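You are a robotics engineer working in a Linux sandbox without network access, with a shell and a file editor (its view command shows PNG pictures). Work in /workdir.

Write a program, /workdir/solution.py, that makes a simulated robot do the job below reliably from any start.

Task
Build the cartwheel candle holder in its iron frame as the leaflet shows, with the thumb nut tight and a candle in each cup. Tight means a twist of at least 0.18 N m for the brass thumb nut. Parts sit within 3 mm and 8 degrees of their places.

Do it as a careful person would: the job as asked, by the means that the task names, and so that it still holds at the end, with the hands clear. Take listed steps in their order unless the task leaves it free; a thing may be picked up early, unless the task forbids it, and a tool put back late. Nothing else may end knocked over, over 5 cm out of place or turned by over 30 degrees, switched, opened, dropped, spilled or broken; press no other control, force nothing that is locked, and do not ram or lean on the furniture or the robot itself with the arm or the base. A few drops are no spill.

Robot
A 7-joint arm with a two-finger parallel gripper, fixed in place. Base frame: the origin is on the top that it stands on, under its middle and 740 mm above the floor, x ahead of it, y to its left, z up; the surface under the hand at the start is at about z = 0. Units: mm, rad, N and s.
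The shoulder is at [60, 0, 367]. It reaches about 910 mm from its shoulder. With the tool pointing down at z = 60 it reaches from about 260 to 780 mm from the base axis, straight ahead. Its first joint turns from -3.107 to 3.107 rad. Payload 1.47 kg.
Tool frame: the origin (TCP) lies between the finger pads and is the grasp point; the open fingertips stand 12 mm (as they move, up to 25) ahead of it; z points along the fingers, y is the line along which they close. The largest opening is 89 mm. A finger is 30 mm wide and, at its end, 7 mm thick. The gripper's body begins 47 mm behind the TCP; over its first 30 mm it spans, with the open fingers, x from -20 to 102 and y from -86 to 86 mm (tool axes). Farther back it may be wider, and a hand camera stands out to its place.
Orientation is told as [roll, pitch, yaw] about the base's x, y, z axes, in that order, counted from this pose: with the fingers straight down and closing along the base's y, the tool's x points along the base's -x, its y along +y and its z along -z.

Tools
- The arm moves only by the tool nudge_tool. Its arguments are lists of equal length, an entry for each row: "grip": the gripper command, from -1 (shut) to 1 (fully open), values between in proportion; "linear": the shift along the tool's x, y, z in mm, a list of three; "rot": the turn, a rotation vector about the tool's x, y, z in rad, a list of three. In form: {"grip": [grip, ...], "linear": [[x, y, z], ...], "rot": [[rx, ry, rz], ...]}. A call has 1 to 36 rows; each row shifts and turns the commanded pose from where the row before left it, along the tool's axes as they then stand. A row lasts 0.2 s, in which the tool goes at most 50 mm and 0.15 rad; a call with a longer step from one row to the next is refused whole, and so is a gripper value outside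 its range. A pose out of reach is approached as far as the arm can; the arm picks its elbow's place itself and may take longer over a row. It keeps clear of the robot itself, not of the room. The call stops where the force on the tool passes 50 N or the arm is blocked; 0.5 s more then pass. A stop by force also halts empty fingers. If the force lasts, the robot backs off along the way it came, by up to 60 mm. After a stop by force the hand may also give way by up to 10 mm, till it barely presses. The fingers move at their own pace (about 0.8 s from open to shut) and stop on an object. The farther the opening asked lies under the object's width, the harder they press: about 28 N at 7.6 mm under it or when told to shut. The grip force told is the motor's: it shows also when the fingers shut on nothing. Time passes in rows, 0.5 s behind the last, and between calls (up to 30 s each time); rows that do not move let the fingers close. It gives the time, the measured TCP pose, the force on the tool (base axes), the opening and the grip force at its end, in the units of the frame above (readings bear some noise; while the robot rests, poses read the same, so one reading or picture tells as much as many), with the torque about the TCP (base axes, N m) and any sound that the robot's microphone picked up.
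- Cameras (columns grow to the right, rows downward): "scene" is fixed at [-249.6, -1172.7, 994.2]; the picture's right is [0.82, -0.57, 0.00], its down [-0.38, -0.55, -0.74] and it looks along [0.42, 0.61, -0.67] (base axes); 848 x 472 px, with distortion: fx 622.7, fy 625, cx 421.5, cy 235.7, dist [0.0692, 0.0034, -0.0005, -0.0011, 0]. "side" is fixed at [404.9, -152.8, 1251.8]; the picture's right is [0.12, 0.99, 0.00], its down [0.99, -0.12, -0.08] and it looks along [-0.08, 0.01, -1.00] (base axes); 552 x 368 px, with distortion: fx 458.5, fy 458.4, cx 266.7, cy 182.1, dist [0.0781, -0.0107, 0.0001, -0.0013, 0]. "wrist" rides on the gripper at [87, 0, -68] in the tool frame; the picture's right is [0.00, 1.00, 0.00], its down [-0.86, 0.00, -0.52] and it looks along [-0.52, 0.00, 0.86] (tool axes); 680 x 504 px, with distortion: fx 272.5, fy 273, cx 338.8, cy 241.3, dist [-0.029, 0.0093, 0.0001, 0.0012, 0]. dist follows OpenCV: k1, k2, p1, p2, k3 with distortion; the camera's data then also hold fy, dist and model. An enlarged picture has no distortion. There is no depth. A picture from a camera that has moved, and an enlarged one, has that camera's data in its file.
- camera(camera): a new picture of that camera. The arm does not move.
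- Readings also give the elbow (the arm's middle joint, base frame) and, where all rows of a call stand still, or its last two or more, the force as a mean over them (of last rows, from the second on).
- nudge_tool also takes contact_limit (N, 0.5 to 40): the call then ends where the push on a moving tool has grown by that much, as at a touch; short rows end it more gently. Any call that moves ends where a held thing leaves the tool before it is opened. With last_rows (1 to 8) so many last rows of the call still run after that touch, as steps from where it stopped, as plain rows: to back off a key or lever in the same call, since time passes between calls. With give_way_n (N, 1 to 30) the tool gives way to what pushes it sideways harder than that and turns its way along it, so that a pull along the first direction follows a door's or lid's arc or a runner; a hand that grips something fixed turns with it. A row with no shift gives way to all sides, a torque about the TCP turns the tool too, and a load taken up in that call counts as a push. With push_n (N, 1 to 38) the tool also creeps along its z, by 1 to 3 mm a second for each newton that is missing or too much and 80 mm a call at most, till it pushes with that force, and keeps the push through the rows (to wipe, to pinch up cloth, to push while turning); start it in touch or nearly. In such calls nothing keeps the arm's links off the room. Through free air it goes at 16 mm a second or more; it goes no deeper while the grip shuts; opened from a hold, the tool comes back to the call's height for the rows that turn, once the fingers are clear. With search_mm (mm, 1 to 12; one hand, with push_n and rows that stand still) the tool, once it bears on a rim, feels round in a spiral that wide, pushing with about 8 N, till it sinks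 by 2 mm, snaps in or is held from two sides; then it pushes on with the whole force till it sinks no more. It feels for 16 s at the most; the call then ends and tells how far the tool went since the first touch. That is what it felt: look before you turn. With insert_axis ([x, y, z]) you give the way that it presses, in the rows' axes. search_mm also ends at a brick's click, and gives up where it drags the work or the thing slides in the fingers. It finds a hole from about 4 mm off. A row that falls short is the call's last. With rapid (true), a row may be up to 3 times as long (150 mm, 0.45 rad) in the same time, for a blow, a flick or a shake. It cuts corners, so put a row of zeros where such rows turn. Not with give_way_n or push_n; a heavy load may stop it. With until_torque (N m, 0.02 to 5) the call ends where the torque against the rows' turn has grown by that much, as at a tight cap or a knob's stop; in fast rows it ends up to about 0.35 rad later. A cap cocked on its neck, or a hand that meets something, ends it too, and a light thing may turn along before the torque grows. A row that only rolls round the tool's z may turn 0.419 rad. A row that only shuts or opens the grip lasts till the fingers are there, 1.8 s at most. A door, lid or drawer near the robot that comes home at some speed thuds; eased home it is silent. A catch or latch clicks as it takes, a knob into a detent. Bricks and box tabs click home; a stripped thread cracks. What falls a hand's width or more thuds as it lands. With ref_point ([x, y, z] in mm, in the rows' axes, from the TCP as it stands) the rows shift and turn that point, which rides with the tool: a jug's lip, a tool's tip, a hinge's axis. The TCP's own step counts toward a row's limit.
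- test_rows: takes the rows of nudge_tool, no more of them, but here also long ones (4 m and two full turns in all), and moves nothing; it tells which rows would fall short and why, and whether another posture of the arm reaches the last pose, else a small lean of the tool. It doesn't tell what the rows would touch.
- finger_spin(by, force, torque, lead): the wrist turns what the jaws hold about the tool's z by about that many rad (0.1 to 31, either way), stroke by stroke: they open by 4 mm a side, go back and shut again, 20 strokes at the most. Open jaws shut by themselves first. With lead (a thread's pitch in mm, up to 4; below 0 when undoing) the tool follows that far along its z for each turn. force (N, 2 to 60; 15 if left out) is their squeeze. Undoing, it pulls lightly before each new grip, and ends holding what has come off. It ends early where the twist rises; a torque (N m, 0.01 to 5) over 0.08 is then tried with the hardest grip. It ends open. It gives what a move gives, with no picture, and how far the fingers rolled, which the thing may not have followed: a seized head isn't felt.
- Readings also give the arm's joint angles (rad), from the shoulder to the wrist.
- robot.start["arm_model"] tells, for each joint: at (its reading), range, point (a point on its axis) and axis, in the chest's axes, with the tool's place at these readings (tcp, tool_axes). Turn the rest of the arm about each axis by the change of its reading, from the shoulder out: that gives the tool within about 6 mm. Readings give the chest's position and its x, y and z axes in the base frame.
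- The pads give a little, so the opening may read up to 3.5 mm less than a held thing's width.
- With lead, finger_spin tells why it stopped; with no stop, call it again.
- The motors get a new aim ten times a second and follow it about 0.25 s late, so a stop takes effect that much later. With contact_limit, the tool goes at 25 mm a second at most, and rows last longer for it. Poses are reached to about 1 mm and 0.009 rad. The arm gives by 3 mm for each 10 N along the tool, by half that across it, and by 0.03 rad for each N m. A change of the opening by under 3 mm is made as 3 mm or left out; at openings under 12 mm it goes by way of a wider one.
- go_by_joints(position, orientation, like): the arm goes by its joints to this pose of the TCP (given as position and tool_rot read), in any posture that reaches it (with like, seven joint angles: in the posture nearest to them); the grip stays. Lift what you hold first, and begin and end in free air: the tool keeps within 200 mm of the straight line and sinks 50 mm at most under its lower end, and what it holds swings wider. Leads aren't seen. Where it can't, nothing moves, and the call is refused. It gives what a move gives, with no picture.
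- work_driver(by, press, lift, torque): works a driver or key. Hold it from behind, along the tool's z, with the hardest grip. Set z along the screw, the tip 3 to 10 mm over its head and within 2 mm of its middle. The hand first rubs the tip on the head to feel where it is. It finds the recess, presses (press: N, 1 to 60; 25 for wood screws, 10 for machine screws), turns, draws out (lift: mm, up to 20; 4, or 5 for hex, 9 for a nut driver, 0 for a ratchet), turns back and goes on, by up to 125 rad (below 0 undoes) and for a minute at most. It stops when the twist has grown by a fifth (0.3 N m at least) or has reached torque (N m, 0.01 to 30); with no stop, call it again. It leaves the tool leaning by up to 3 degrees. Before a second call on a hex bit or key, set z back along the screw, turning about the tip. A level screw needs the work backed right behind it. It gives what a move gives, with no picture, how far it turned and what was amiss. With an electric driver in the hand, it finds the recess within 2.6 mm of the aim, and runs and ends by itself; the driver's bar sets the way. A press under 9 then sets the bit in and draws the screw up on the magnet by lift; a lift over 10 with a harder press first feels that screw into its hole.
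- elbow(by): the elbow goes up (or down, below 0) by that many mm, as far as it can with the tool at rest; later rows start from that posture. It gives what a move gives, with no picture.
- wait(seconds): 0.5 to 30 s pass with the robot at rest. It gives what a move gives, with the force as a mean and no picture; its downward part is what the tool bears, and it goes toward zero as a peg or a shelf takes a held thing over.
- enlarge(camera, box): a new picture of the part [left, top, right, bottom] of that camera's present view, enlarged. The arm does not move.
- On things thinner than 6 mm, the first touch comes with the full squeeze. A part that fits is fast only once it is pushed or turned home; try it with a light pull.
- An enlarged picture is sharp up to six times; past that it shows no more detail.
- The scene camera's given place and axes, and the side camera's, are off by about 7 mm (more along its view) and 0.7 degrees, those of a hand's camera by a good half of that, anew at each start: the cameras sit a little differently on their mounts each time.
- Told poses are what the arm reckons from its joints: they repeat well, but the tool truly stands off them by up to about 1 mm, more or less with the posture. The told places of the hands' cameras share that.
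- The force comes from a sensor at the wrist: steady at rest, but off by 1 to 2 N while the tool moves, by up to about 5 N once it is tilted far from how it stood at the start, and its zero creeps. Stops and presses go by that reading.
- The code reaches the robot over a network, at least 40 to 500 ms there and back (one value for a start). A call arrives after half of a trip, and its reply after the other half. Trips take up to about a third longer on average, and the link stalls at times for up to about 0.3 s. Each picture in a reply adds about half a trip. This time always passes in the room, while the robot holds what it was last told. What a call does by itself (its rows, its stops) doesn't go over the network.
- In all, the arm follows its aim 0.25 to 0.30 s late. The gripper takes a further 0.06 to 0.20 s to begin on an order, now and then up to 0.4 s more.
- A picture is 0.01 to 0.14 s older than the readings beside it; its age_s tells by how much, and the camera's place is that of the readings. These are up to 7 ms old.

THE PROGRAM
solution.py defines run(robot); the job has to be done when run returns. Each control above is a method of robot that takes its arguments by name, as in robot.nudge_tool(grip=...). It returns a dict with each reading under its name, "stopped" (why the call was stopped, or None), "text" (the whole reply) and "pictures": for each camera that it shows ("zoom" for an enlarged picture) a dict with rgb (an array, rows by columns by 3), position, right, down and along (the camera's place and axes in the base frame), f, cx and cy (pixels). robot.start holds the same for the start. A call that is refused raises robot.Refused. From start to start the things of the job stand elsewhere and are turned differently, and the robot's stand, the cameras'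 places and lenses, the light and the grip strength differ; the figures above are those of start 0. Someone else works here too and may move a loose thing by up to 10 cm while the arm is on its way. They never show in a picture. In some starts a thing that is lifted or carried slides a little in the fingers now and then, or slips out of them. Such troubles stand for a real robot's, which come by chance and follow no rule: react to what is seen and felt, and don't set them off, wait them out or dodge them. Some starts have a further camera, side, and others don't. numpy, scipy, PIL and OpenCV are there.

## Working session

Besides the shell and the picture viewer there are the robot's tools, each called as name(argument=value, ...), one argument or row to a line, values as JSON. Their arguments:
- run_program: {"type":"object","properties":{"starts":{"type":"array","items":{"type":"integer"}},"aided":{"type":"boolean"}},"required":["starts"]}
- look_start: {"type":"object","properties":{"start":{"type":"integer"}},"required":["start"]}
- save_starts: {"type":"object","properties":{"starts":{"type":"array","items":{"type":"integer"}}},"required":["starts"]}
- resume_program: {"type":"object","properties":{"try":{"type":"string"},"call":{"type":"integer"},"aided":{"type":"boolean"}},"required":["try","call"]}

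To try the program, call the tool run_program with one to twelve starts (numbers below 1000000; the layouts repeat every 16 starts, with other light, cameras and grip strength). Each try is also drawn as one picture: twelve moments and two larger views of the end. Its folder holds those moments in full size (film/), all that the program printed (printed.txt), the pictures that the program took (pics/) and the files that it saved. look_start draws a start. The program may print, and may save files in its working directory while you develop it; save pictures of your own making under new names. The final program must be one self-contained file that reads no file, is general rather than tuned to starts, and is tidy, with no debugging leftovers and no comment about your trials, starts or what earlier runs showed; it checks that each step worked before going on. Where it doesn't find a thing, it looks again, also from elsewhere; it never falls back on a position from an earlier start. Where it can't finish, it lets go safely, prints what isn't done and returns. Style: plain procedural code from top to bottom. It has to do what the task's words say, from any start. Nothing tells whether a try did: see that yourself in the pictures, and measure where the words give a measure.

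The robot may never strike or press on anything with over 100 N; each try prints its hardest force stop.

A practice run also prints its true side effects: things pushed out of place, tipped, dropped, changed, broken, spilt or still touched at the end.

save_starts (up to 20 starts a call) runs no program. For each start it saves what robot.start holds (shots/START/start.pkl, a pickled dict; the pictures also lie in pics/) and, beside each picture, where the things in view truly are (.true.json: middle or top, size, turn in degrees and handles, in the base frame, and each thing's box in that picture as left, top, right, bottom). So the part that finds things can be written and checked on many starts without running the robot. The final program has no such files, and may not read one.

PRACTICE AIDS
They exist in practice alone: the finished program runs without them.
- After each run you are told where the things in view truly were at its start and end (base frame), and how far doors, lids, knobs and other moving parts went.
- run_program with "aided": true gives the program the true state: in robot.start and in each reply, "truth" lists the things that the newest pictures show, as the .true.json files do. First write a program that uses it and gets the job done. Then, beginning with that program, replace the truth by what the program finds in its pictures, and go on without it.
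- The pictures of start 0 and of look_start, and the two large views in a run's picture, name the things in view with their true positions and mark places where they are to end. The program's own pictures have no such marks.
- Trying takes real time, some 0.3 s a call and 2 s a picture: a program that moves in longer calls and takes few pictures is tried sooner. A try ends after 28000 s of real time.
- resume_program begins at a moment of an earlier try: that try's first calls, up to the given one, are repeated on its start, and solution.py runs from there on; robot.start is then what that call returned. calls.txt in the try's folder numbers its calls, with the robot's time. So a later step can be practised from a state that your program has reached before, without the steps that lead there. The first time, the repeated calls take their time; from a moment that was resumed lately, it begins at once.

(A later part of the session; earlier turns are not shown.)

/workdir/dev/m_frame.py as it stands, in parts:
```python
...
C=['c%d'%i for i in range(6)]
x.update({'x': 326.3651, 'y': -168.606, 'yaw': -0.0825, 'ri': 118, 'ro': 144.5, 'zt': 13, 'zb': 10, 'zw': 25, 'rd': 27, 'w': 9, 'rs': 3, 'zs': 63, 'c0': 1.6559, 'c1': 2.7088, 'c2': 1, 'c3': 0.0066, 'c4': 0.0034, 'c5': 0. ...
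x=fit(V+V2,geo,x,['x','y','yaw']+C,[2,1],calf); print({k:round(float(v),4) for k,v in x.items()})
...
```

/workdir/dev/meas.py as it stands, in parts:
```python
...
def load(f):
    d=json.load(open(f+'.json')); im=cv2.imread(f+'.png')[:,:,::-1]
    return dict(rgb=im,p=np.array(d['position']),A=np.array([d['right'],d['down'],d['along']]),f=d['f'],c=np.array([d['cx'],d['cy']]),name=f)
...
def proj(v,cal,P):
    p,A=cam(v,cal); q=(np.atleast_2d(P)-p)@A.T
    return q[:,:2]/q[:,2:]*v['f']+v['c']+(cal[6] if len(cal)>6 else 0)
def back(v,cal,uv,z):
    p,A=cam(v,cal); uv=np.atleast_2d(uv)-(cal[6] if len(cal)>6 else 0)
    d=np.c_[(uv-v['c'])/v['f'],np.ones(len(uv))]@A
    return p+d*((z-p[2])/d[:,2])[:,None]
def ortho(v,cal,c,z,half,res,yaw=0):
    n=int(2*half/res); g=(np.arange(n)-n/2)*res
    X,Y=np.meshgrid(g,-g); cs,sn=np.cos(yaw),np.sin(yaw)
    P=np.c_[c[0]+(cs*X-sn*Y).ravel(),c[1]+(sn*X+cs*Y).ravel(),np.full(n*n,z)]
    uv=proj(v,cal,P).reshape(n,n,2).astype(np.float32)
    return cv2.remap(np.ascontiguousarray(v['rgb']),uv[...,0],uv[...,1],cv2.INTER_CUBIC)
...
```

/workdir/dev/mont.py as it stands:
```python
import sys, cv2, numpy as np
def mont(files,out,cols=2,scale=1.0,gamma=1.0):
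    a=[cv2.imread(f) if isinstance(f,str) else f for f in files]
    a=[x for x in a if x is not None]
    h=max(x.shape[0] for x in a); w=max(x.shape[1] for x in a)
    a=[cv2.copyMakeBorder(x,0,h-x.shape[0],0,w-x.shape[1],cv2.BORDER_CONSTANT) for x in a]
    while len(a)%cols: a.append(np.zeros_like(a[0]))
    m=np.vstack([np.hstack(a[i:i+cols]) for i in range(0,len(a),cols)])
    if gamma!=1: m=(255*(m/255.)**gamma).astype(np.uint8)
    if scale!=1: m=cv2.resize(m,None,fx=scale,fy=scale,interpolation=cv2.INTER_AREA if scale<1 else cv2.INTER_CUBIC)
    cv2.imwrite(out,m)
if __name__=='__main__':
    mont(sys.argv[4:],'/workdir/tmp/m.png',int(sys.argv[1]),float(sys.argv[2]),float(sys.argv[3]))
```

View /workdir/tmp/m.png

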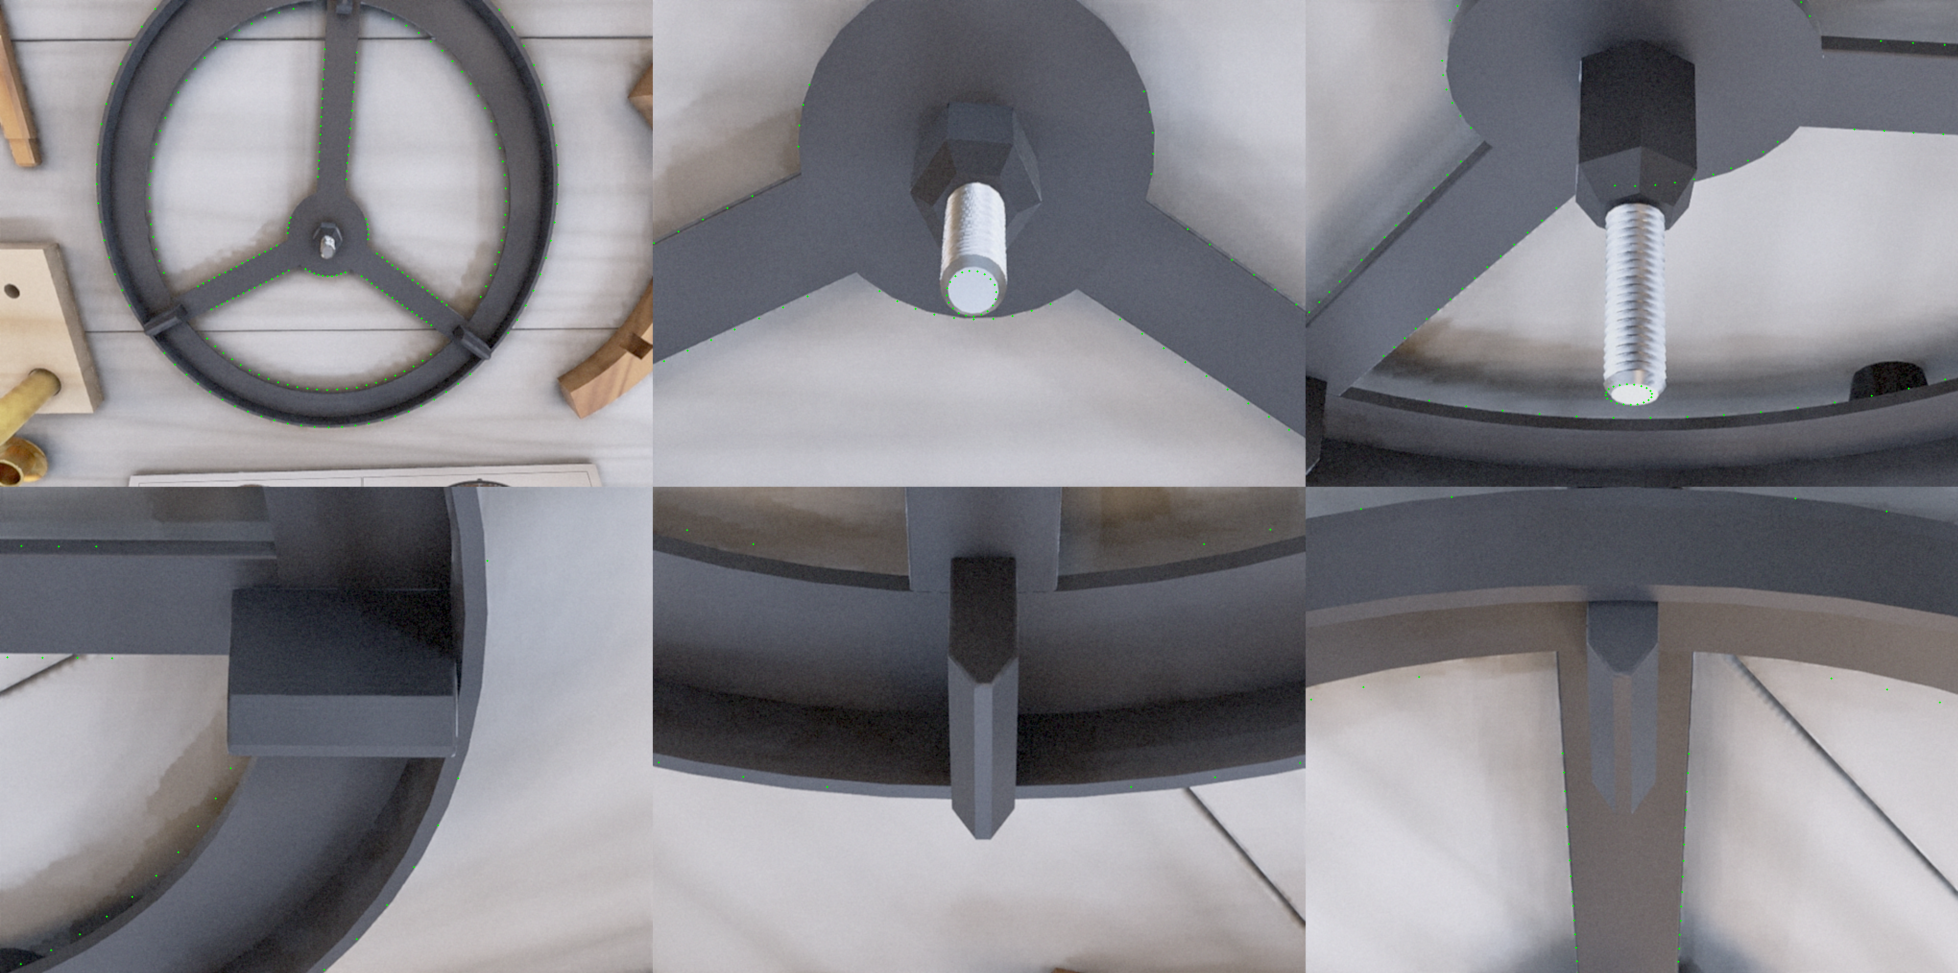

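```bash
cd /workdir/dev; cat > m2.py <<'EOF'
from meas import *
from mont import mont
import pickle
cal=pickle.load(open('cal0.pkl','rb'))
B='/workdir/runs/005_start0/'
def grid(v,half,res,c,z,yaw,step=5,gamma=0.55):
    im=ortho(v,cal,c,z,half,res,yaw)[:,:,::-1]; im=(255*(im/255.)**gamma).astype(np.uint8).copy(); n=im.shape[0]
    for g in np.arange(-int(half/step)*step,half,step):
        u=int(round(n/2+g/res)); 
        cv2.line(im,(u,0),(u,8),(0,0,255),1); cv2.line(im,(0,u),(8,u),(0,0,255),1)
        for h in np.arange(-int(half/step)*step,half,step): cv2.circle(im,(u,int(round(n/2+h/res))),1,(0,0,255),-1)
    cv2.line(im,(n//2,0),(n//2,n),(0,255,0),1); cv2.line(im,(0,n//2),(n,n//2),(0,255,0),1)
    return im
if __name__=='__main__':
    o=np.array([326.35,-168.61]); a=-0.0823+np.pi/3
    c=o+125*np.array([np.cos(a),np.sin(a)])
    V=[load(B+f'div{i}') for i in range(4)]
    mont([grid(v,30,0.1,c,z,a) for z in (13,) for v in V],'/workdir/tmp/m.png',2)
EOF
python3 m2.py
```

```text
(no output)
```

View /workdir/tmp/m.png

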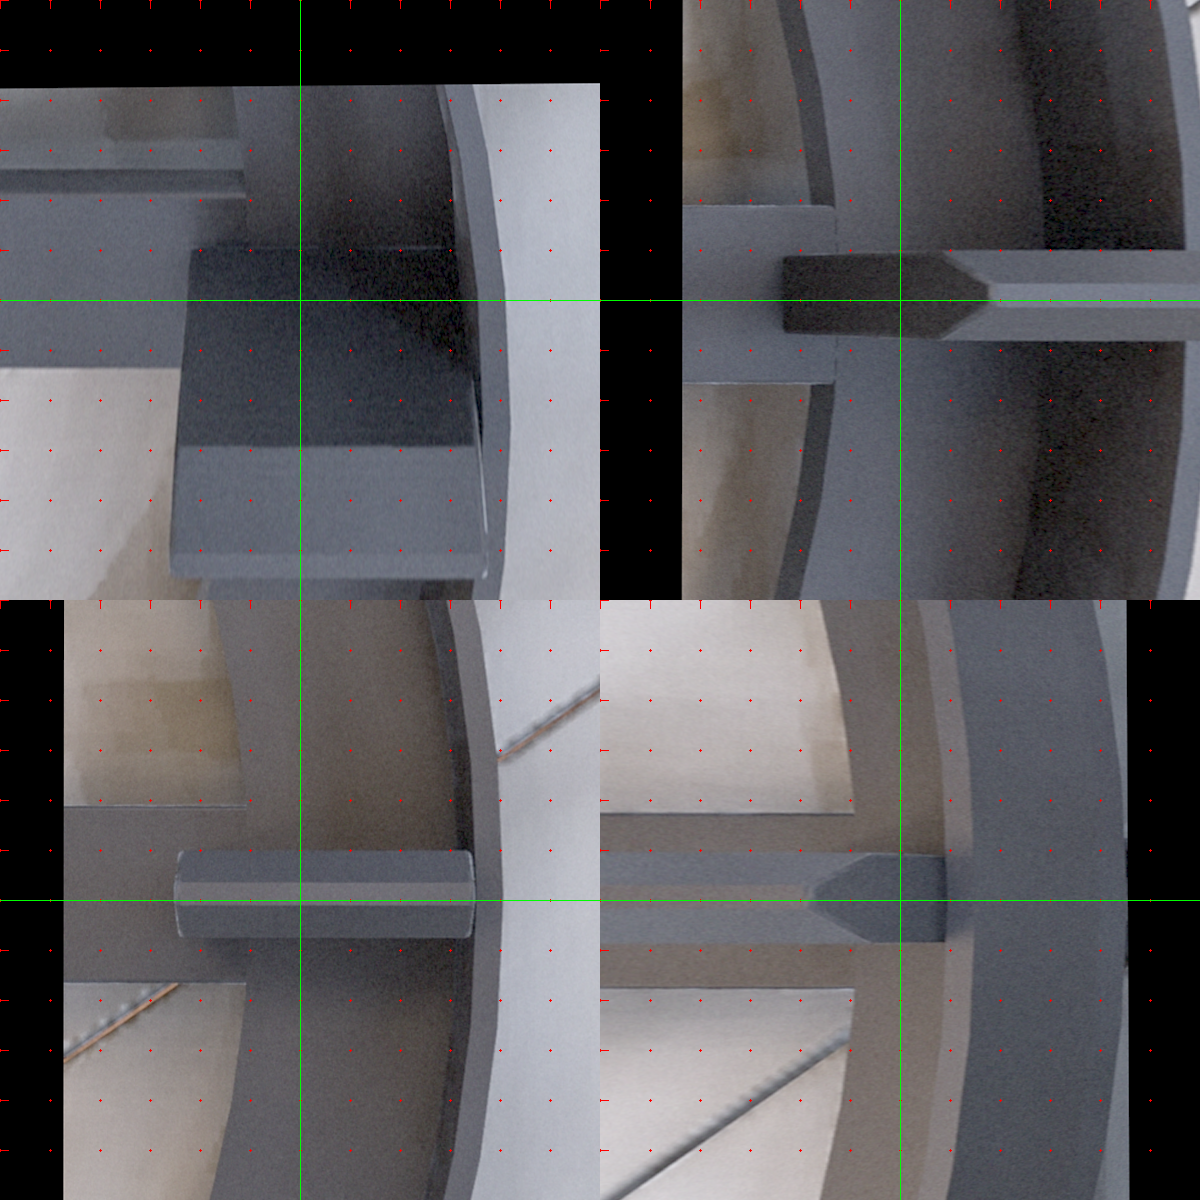

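```bash
cd /workdir/dev; sed -i "s/'ri': 118, 'ro': 144.5, 'zt': 13, 'zb': 10, 'zw': 25/'ri': 120, 'ro': 144.5, 'zt': 12, 'zb': 9, 'zw': 23/; s/'c2': 1,/'c2': 2,/" m_frame.py; python3 m_frame.py; python3 - <<'EOF'
from m2 import *
mont([grid(load(B+'hub0'),32,0.1,[316,417],26,np.radians(-12)),grid(load(B+'hub1'),32,0.1,[316,417],26,np.radians(-12)),
 grid(load(B+'rim0'),128,0.4,[301,239],26,np.radians(98),10),grid(load(B+'spoke0'),64,0.2,[76,-484],15,np.radians(-142)),],'/workdir/tmp/m.png',2)
EOF
```

```text
n 1668 med 0.26314740596463326
{'x': 326.3069, 'y': -168.6209, 'yaw': -0.0817, 'ri': 120.0, 'ro': 144.5, 'zt': 12.0, 'zb': 9.0, 'zw': 23.0, 'rd': 27.0, 'w': 9.0, 'rs': 3.0, 'zs': 63.0, 'c0': 1.0869, 'c1': 3.3297, 'c2': 1.5106, 'c3': 0.0053, 'c4': 0.0014, 'c5': 0.0047, 'c6': -0.2651}
n 1613 med 0.1804433116428414
{'x': 326.3707, 'y': -168.5739, 'yaw': -0.0824, 'ri': 119.4831, 'ro': 144.0612, 'zt': 11.6617, 'zb': 8.8945, 'zw': 23.5025, 'rd': 26.8227, 'w': 8.8667, 'rs': 2.9612, 'zs': 61.7551, 'c0': 1.6183, 'c1': 2.5081, 'c2': 1.7967, 'c3': 0.0071, 'c4': 0.0033, 'c5': 0.0038, 'c6': -0.2561}
0/frame0 237 0.243 1.54
0/frame1 212 0.244 1.55
0/frame2 239 0.275 1.58
0/frame3 211 0.241 1.56
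t0/post0 93 0.111 4.57
t0/post1 68 0.219 4.6
t0/post2 95 0.116 4.68
t0/post3 74 0.121 4.62
0/postn0 53 0.221 6.74
0/postn1 37 0.229 6.76
0/postn2 66 0.04 6.74
postside 75 0.203 7.28
ostside2 76 0.136 7.11
rt0/div0 22 0.194 8.53
rt0/div1 10 0.037 19.08
rt0/div2 8 0.173 10.57
rt0/div3 37 0.036 5.22
```

View /workdir/tmp/m.png

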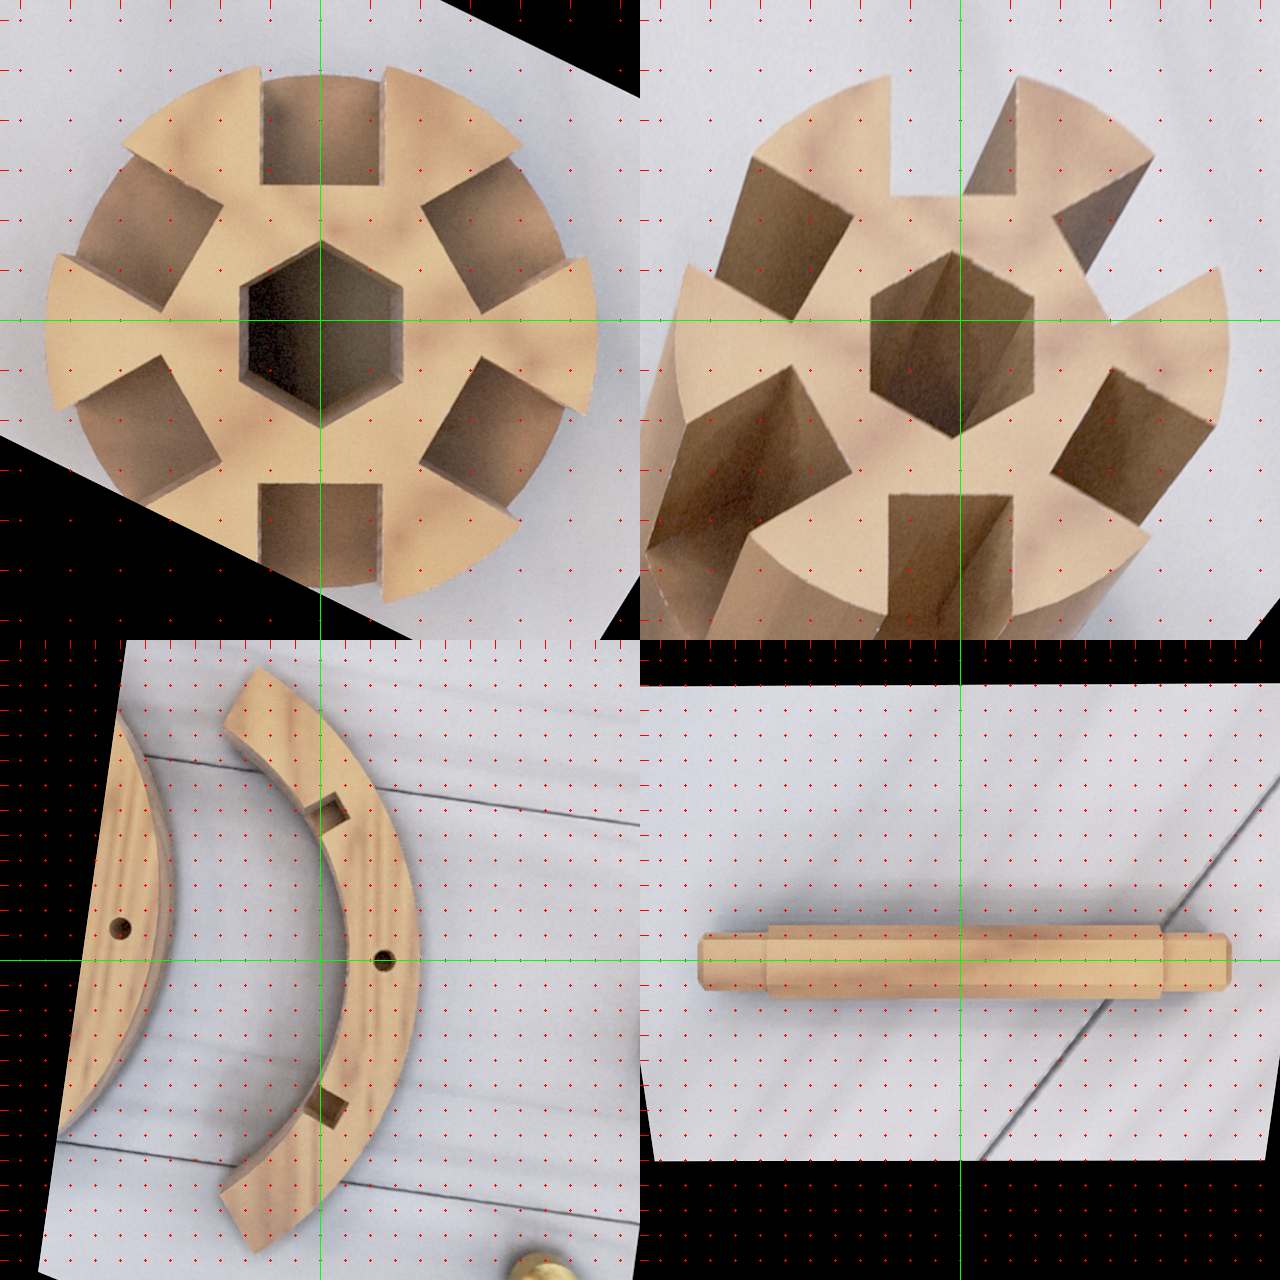

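```bash
cd /workdir/dev; cat > m3.py <<'EOF'
from m2 import *
def side(v,c,half,res,zc):
    p,_=cam(v,cal); d=np.array([c[0]-p[0],c[1]-p[1]]); d/=np.linalg.norm(d); t=np.array([d[1],-d[0]])
    n=int(2*half/res); g=(np.arange(n)-n/2)*res; X,Z=np.meshgrid(g,-g)
    P=np.c_[c[0]+t[0]*X.ravel(),c[1]+t[1]*X.ravel(),zc+Z.ravel()]
    uv=proj(v,cal,P).reshape(n,n,2).astype(np.float32)
    im=cv2.remap(np.ascontiguousarray(v['rgb']),uv[...,0],uv[...,1],cv2.INTER_CUBIC)[:,:,::-1]
    im=(255*(im/255.)**.6).astype(np.uint8).copy()
    for a in np.arange(-int(half/5)*5,half,5):
        for h in np.arange(-int(half/5)*5,half,5): cv2.circle(im,(int(round(n/2+a/res)),int(round(n/2+h/res))),1,(0,0,255),-1)
    cv2.line(im,(n//2,0),(n//2,n),(0,255,0),1); cv2.line(im,(0,n//2),(n,n//2),(0,255,0),1)
    return im
if __name__=='__main__':
    n0,n1,w0,w1=[load(B+k) for k in ['nut0','nut1','wash0','wash1']]
    nc=back(n0,cal,[[360,30]],15)[0]; wc=back(w0,cal,[[556,325]],13)[0]; print(nc,wc)
    mont([grid(n0,32,.1,nc,15,0),side(n1,nc,32,.1,10),grid(w0,32,.1,wc,13,0),side(w1,wc,32,.1,10),side(load(B+'cup1'),[287,-672],32,.1,20),side(load(B+'candle2'),[430,-465],32,.1,90),
      side(load(B+'postside'),[326.37,-168.57],32,.1,40),side(load(B+'postside2'),[326.37,-168.57],32,.1,40),side(load(B+'candle1'),[430,-465],64,.2,60)],'/workdir/tmp/m.png',3)
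EOF
python3 m3.py
```

```text
[428.24625378 354.08168585  15.        ] [497.01335331 195.85462224  13.        ]
```

View /workdir/tmp/m.png

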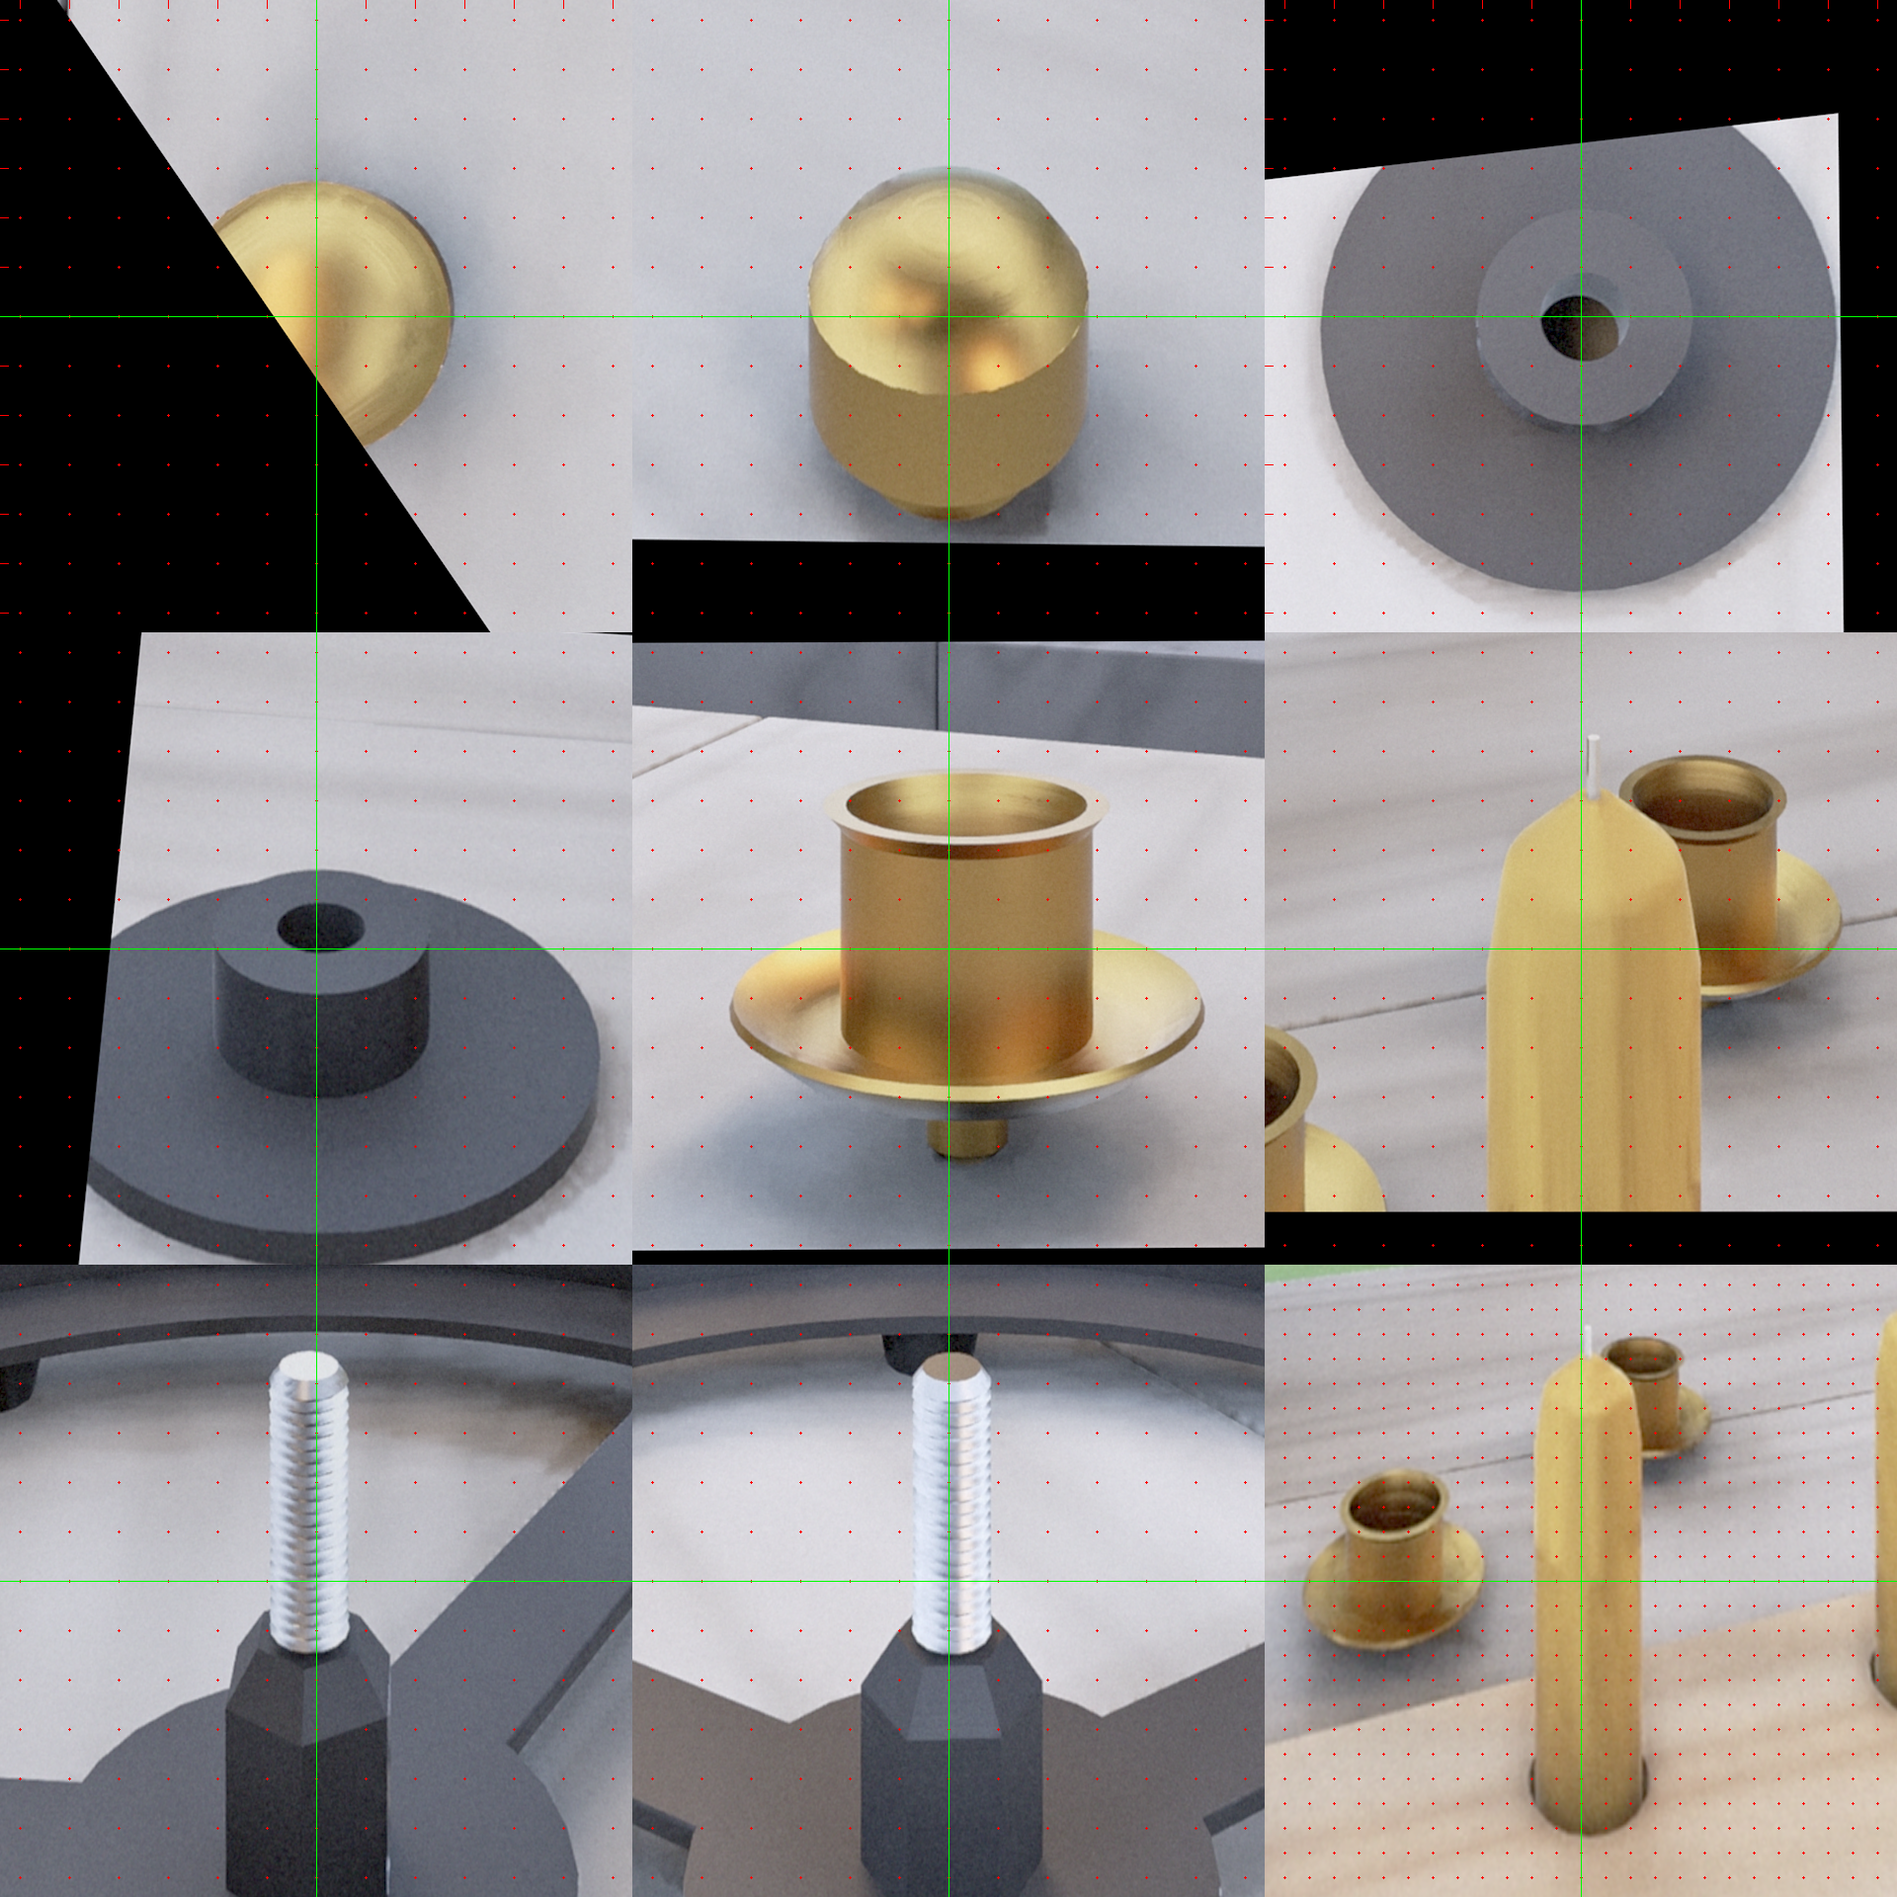

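```bash
cd /workdir/dev; cat > kin.py <<'EOF'
import numpy as np, pickle
from scipy.spatial.transform import Rotation as Rot
d=pickle.load(open('/workdir/shots/0/start.pkl','rb')); m=d['arm_model']
ch=np.array(d['chest position'])
at=np.array(m['at']); ax=np.array(m['axis']); ax/=np.linalg.norm(ax,axis=1)[:,None]; pt=np.array(m['point'])+ch
def fk(q):
    R=np.eye(3); t=np.zeros(3); P=[];A=[]
    for i in range(7):
        P.append(R@pt[i]+t); A.append(R@ax[i])
        Ri=Rot.from_rotvec(ax[i]*(q[i]-at[i])).as_matrix()
        t=R@(pt[i]-Ri@pt[i])+t; R=R@Ri
    return R@(np.array(m['tcp'])+ch)+t, R@np.array(m['tool_axes']).T, np.array(P),np.array(A)
if __name__=='__main__':
    np.set_printoptions(precision=2,suppress=True)
    for x in fk(np.zeros(7)): print(x)
    for q4 in [-0.05,0,.1,.2,.3,.4,.5,2.8,2.9,3.0,3.159]:
        P=fk([0,0,0,q4,0,0,0])[2]; print(q4,np.linalg.norm(P[4]-P[0]))
    print(fk([-0.73, -0.4, 0.194, 2.58, 0.099, 0.962, 2.539])[:2])
    print(fk([1.899, 0.614, -1.037, 2.564, -0.965, -0.524, -1.936])[:2])
EOF
python3 kin.py; cd ..; python3 dev/mont.py 4 0.9 1 shots/{0,1,2,3,4,5,6,7,8,9,10,11,12,13,14,15}/pics/000_side.png
```

```text
[ -41.1     0.13 1249.48]
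[[-1. -0.  0.]
 [ 0. -1.  0.]
 [ 0.  0.  1.]]
[[  59.9    -0.1   367.1 ]
 [  59.9    -0.1   367.1 ]
 [  59.9    -0.14  660.11]
 [ 112.4    -0.08  660.14]
 [  34.95   -0.08 1002.61]
 [  34.95   -0.08 1002.61]
 [ -41.11    0.01 1099.68]]
[[ 0.  0.  1.]
 [ 0.  1.  0.]
 [-0.  0.  1.]
 [ 0.  1. -0.]
 [ 0.  0.  1.]
 [ 0.  1. -0.]
 [ 0.  0.  1.]]
-0.05 632.6098176142618
0 636.0044600054338
0.1 641.6081356101689
0.2 645.6194963641981
0.3 648.0283049613522
0.4 648.8284164380683
0.5 648.017790087182
2.8 240.22405641659853
2.9 210.6777431375569
3.0 180.93239833091536
3.159 133.94872908811035
(array([ 350.11, -168.12,  275.56]), array([[-1.  ,  0.01, -0.  ],
       [ 0.01,  1.  ,  0.01],
       [ 0.  ,  0.01, -1.  ]]))
(array([291.19, 385.51, 113.44]), array([[-0.55, -0.78,  0.3 ],
       [-0.69,  0.62,  0.37],
       [-0.48, -0.  , -0.88]]))
```

View /workdir/tmp/m.png

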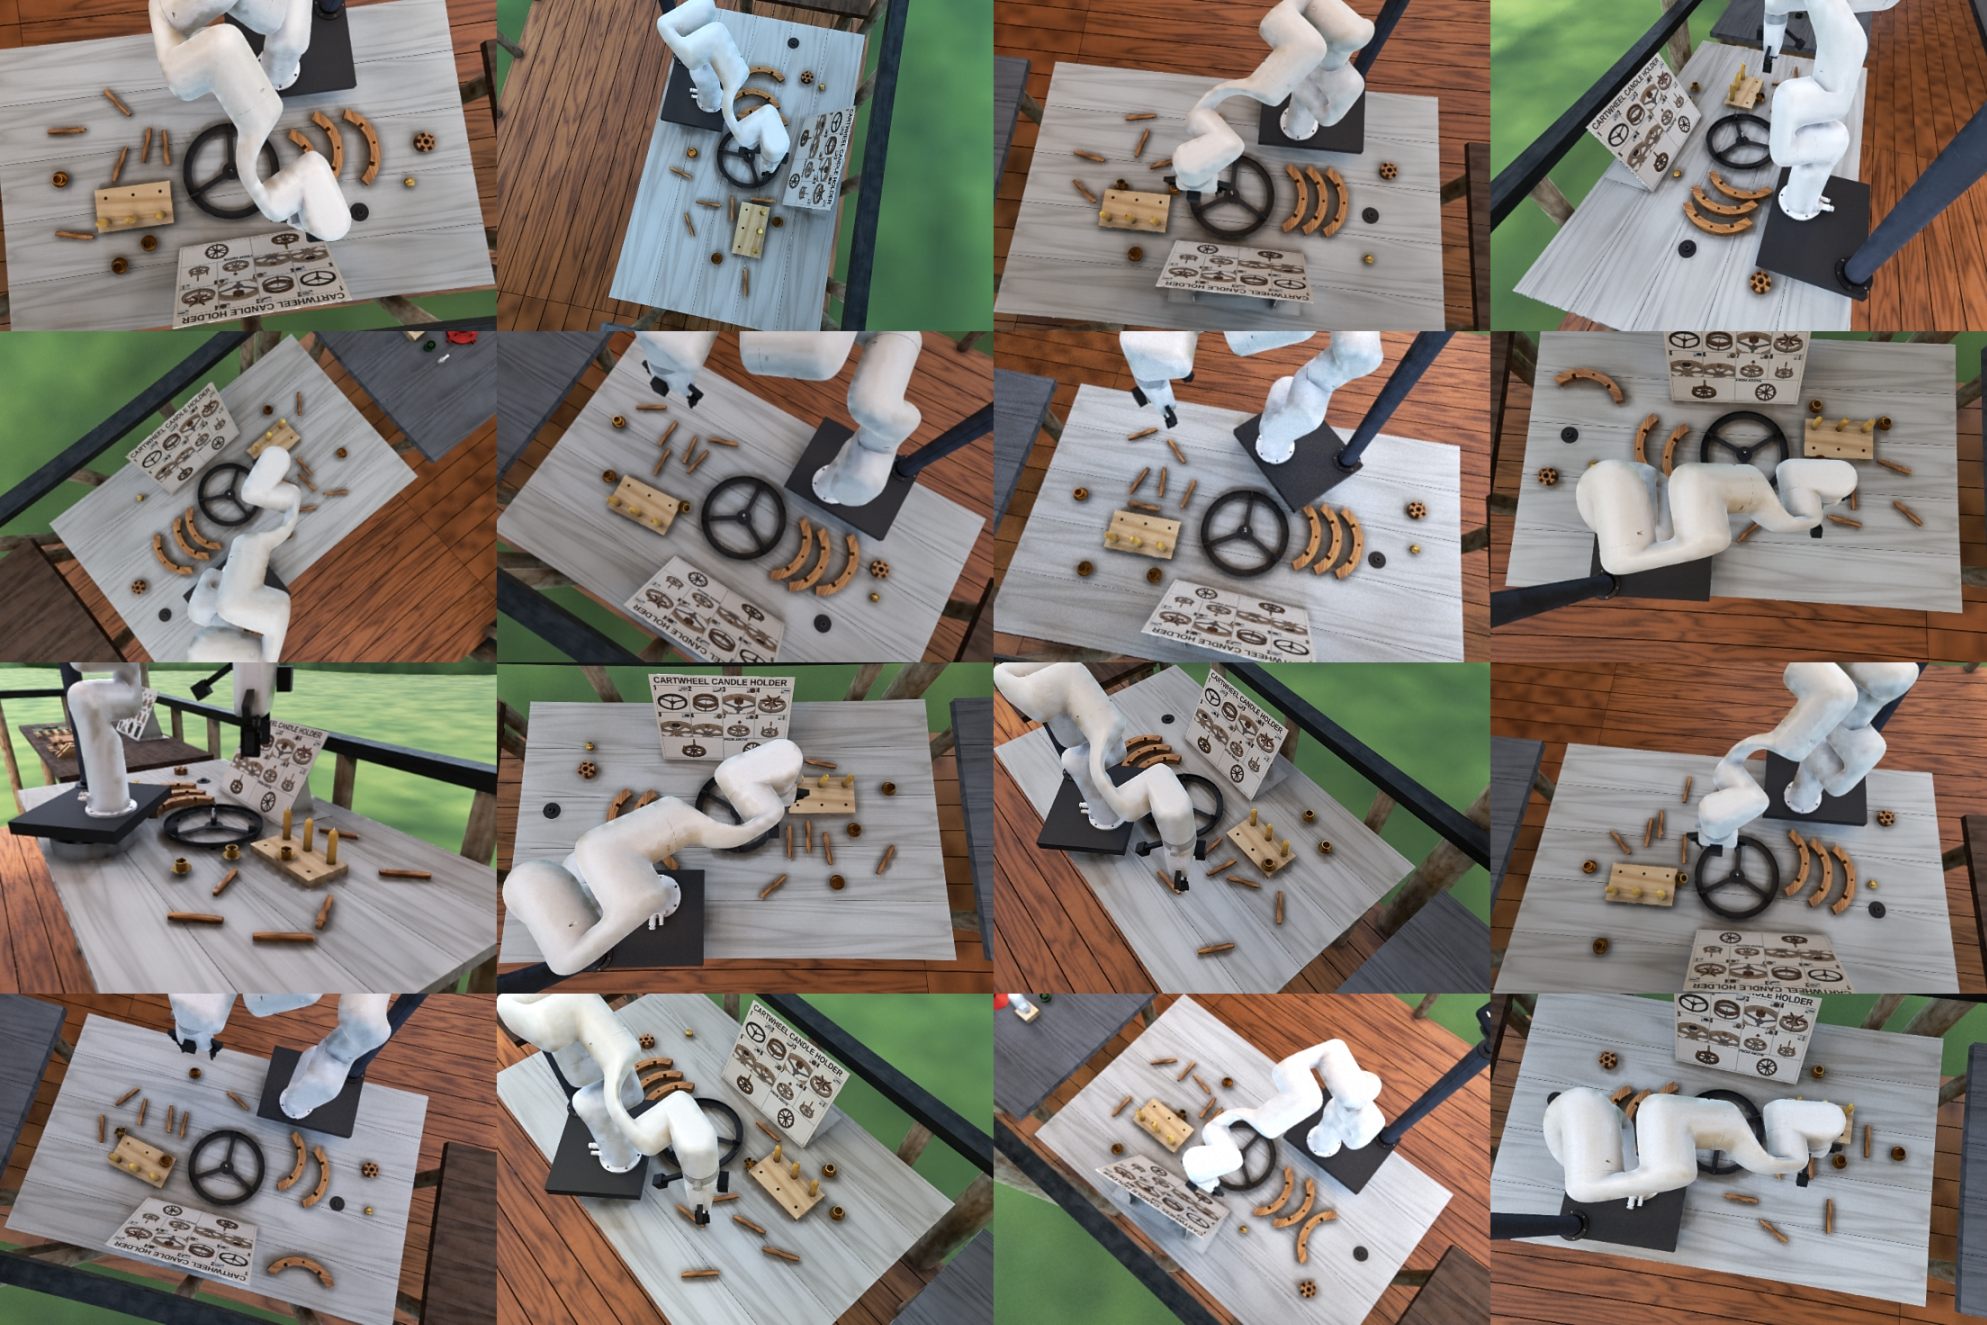

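save_starts(
  starts=[16,18,23,28],
)

```text
shots/16: start.pkl, pics/000_scene.true.json, pics/000_wrist.true.json, pics/000_side.true.json
shots/18: start.pkl, pics/000_scene.true.json, pics/000_wrist.true.json, pics/000_side.true.json
shots/23: start.pkl, pics/000_scene.true.json, pics/000_wrist.true.json, pics/000_side.true.json
shots/28: start.pkl, pics/000_scene.true.json, pics/000_wrist.true.json, pics/000_side.true.json
```

```bash
cd /workdir; python3 -c "
import json,pickle
for a,b in [(0,16),(2,18),(7,23),(12,28)]:
    for s in (a,b):
        t=json.load(open(f'shots/{s}/pics/000_scene.true.json'))
        d=pickle.load(open(f'shots/{s}/start.pkl','rb'))
        print(s,[(x['centre'],x['yaw']) for x in t['things'][:7]],d['position'],list(d['pictures']))
"; python3 dev/mont.py 2 1.7 1 shots/9/pics/000_side.png shots/7/pics/000_side.png; cp tmp/m.png tmp/m1.png;  python3 dev/mont.py 1 1.8 0.8 shots/9/pics/000_scene.png
```

```text
0 [([327.0, -168.0, 32.0], -5.0), ([345.0, 56.0, 13.0], 91.0), ([560.0, -526.0, 18.0], 137.0), ([430.0, -385.0, 56.0], -90.0), ([300.0, 132.0, 13.0], 90.0), ([287.0, -672.0, 18.0], -83.0), ([430.0, -465.0, 56.0], -90.0)] [462.3, -7.5, 280.8] ['scene', 'wrist', 'side']
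16 [([327.0, -168.0, 32.0], -5.0), ([345.0, 56.0, 13.0], 91.0), ([560.0, -526.0, 18.0], 137.0), ([430.0, -385.0, 56.0], -90.0), ([300.0, 132.0, 13.0], 90.0), ([287.0, -672.0, 18.0], -83.0), ([430.0, -465.0, 56.0], -90.0)] [429.0, -173.5, 307.4] ['scene', 'wrist', 'side']
2 [([310.0, -200.0, 32.0], 0.0), ([300.0, 14.0, 13.0], 90.0), ([305.0, -392.0, 18.0], 148.0), ([430.0, -435.0, 56.0], -90.0), ([300.0, 82.0, 13.0], 90.0), ([537.0, -491.0, 18.0], -142.0), ([430.0, -515.0, 56.0], -90.0)] [374.2, -277.1, 346.1] ['scene', 'wrist', 'side']
18 [([310.0, -200.0, 32.0], 0.0), ([300.0, 13.0, 13.0], 90.0), ([305.0, -392.0, 18.0], 148.0), ([430.0, -435.0, 56.0], -90.0), ([300.0, 81.0, 13.0], 90.0), ([537.0, -491.0, 18.0], -142.0), ([430.0, -515.0, 56.0], -90.0)] [48.7, -510.6, 331.6] ['scene', 'wrist', 'side']
7 [([329.0, -210.0, 32.0], 4.0), ([300.0, 14.0, 13.0], 90.0), ([316.0, -455.0, 17.0], 82.0), ([430.0, -435.0, 56.0], -90.0), ([325.0, 106.0, 13.0], 97.0), ([504.0, -438.0, 18.0], 5.0), ([430.0, -515.0, 56.0], -90.0)] [159.0, -383.2, 248.6] ['scene', 'wrist', 'side']
23 [([329.0, -210.0, 32.0], 4.0), ([300.0, 14.0, 13.0], 90.0), ([316.0, -455.0, 17.0], 82.0), ([430.0, -435.0, 56.0], -90.0), ([325.0, 106.0, 13.0], 97.0), ([504.0, -438.0, 18.0], 5.0), ([430.0, -515.0, 56.0], -90.0)] [327.1, -253.3, 280.9] ['scene', 'wrist', 'side']
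12 [([345.0, -191.0, 32.0], 2.0), ([264.0, 50.0, 13.0], 88.0), ([382.0, -417.0, 28.0], -101.0), ([451.0, -430.0, 56.0], -101.0), ([631.0, 161.0, 13.0], -178.0), ([11.0, -411.0, 18.0], 109.0), ([436.0, -508.0, 56.0], -101.0)] [31.4, -360.8, 247.5] ['scene', 'wrist', 'side']
28 [([345.0, -191.0, 32.0], 2.0), ([264.0, 50.0, 13.0], 88.0), ([382.0, -417.0, 28.0], -101.0), ([451.0, -430.0, 56.0], -101.0), ([631.0, 161.0, 13.0], -178.0), ([11.0, -411.0, 18.0], 109.0), ([436.0, -508.0, 56.0], -101.0)] [438.3, -148.6, 330.2] ['scene', 'wrist', 'side']
```

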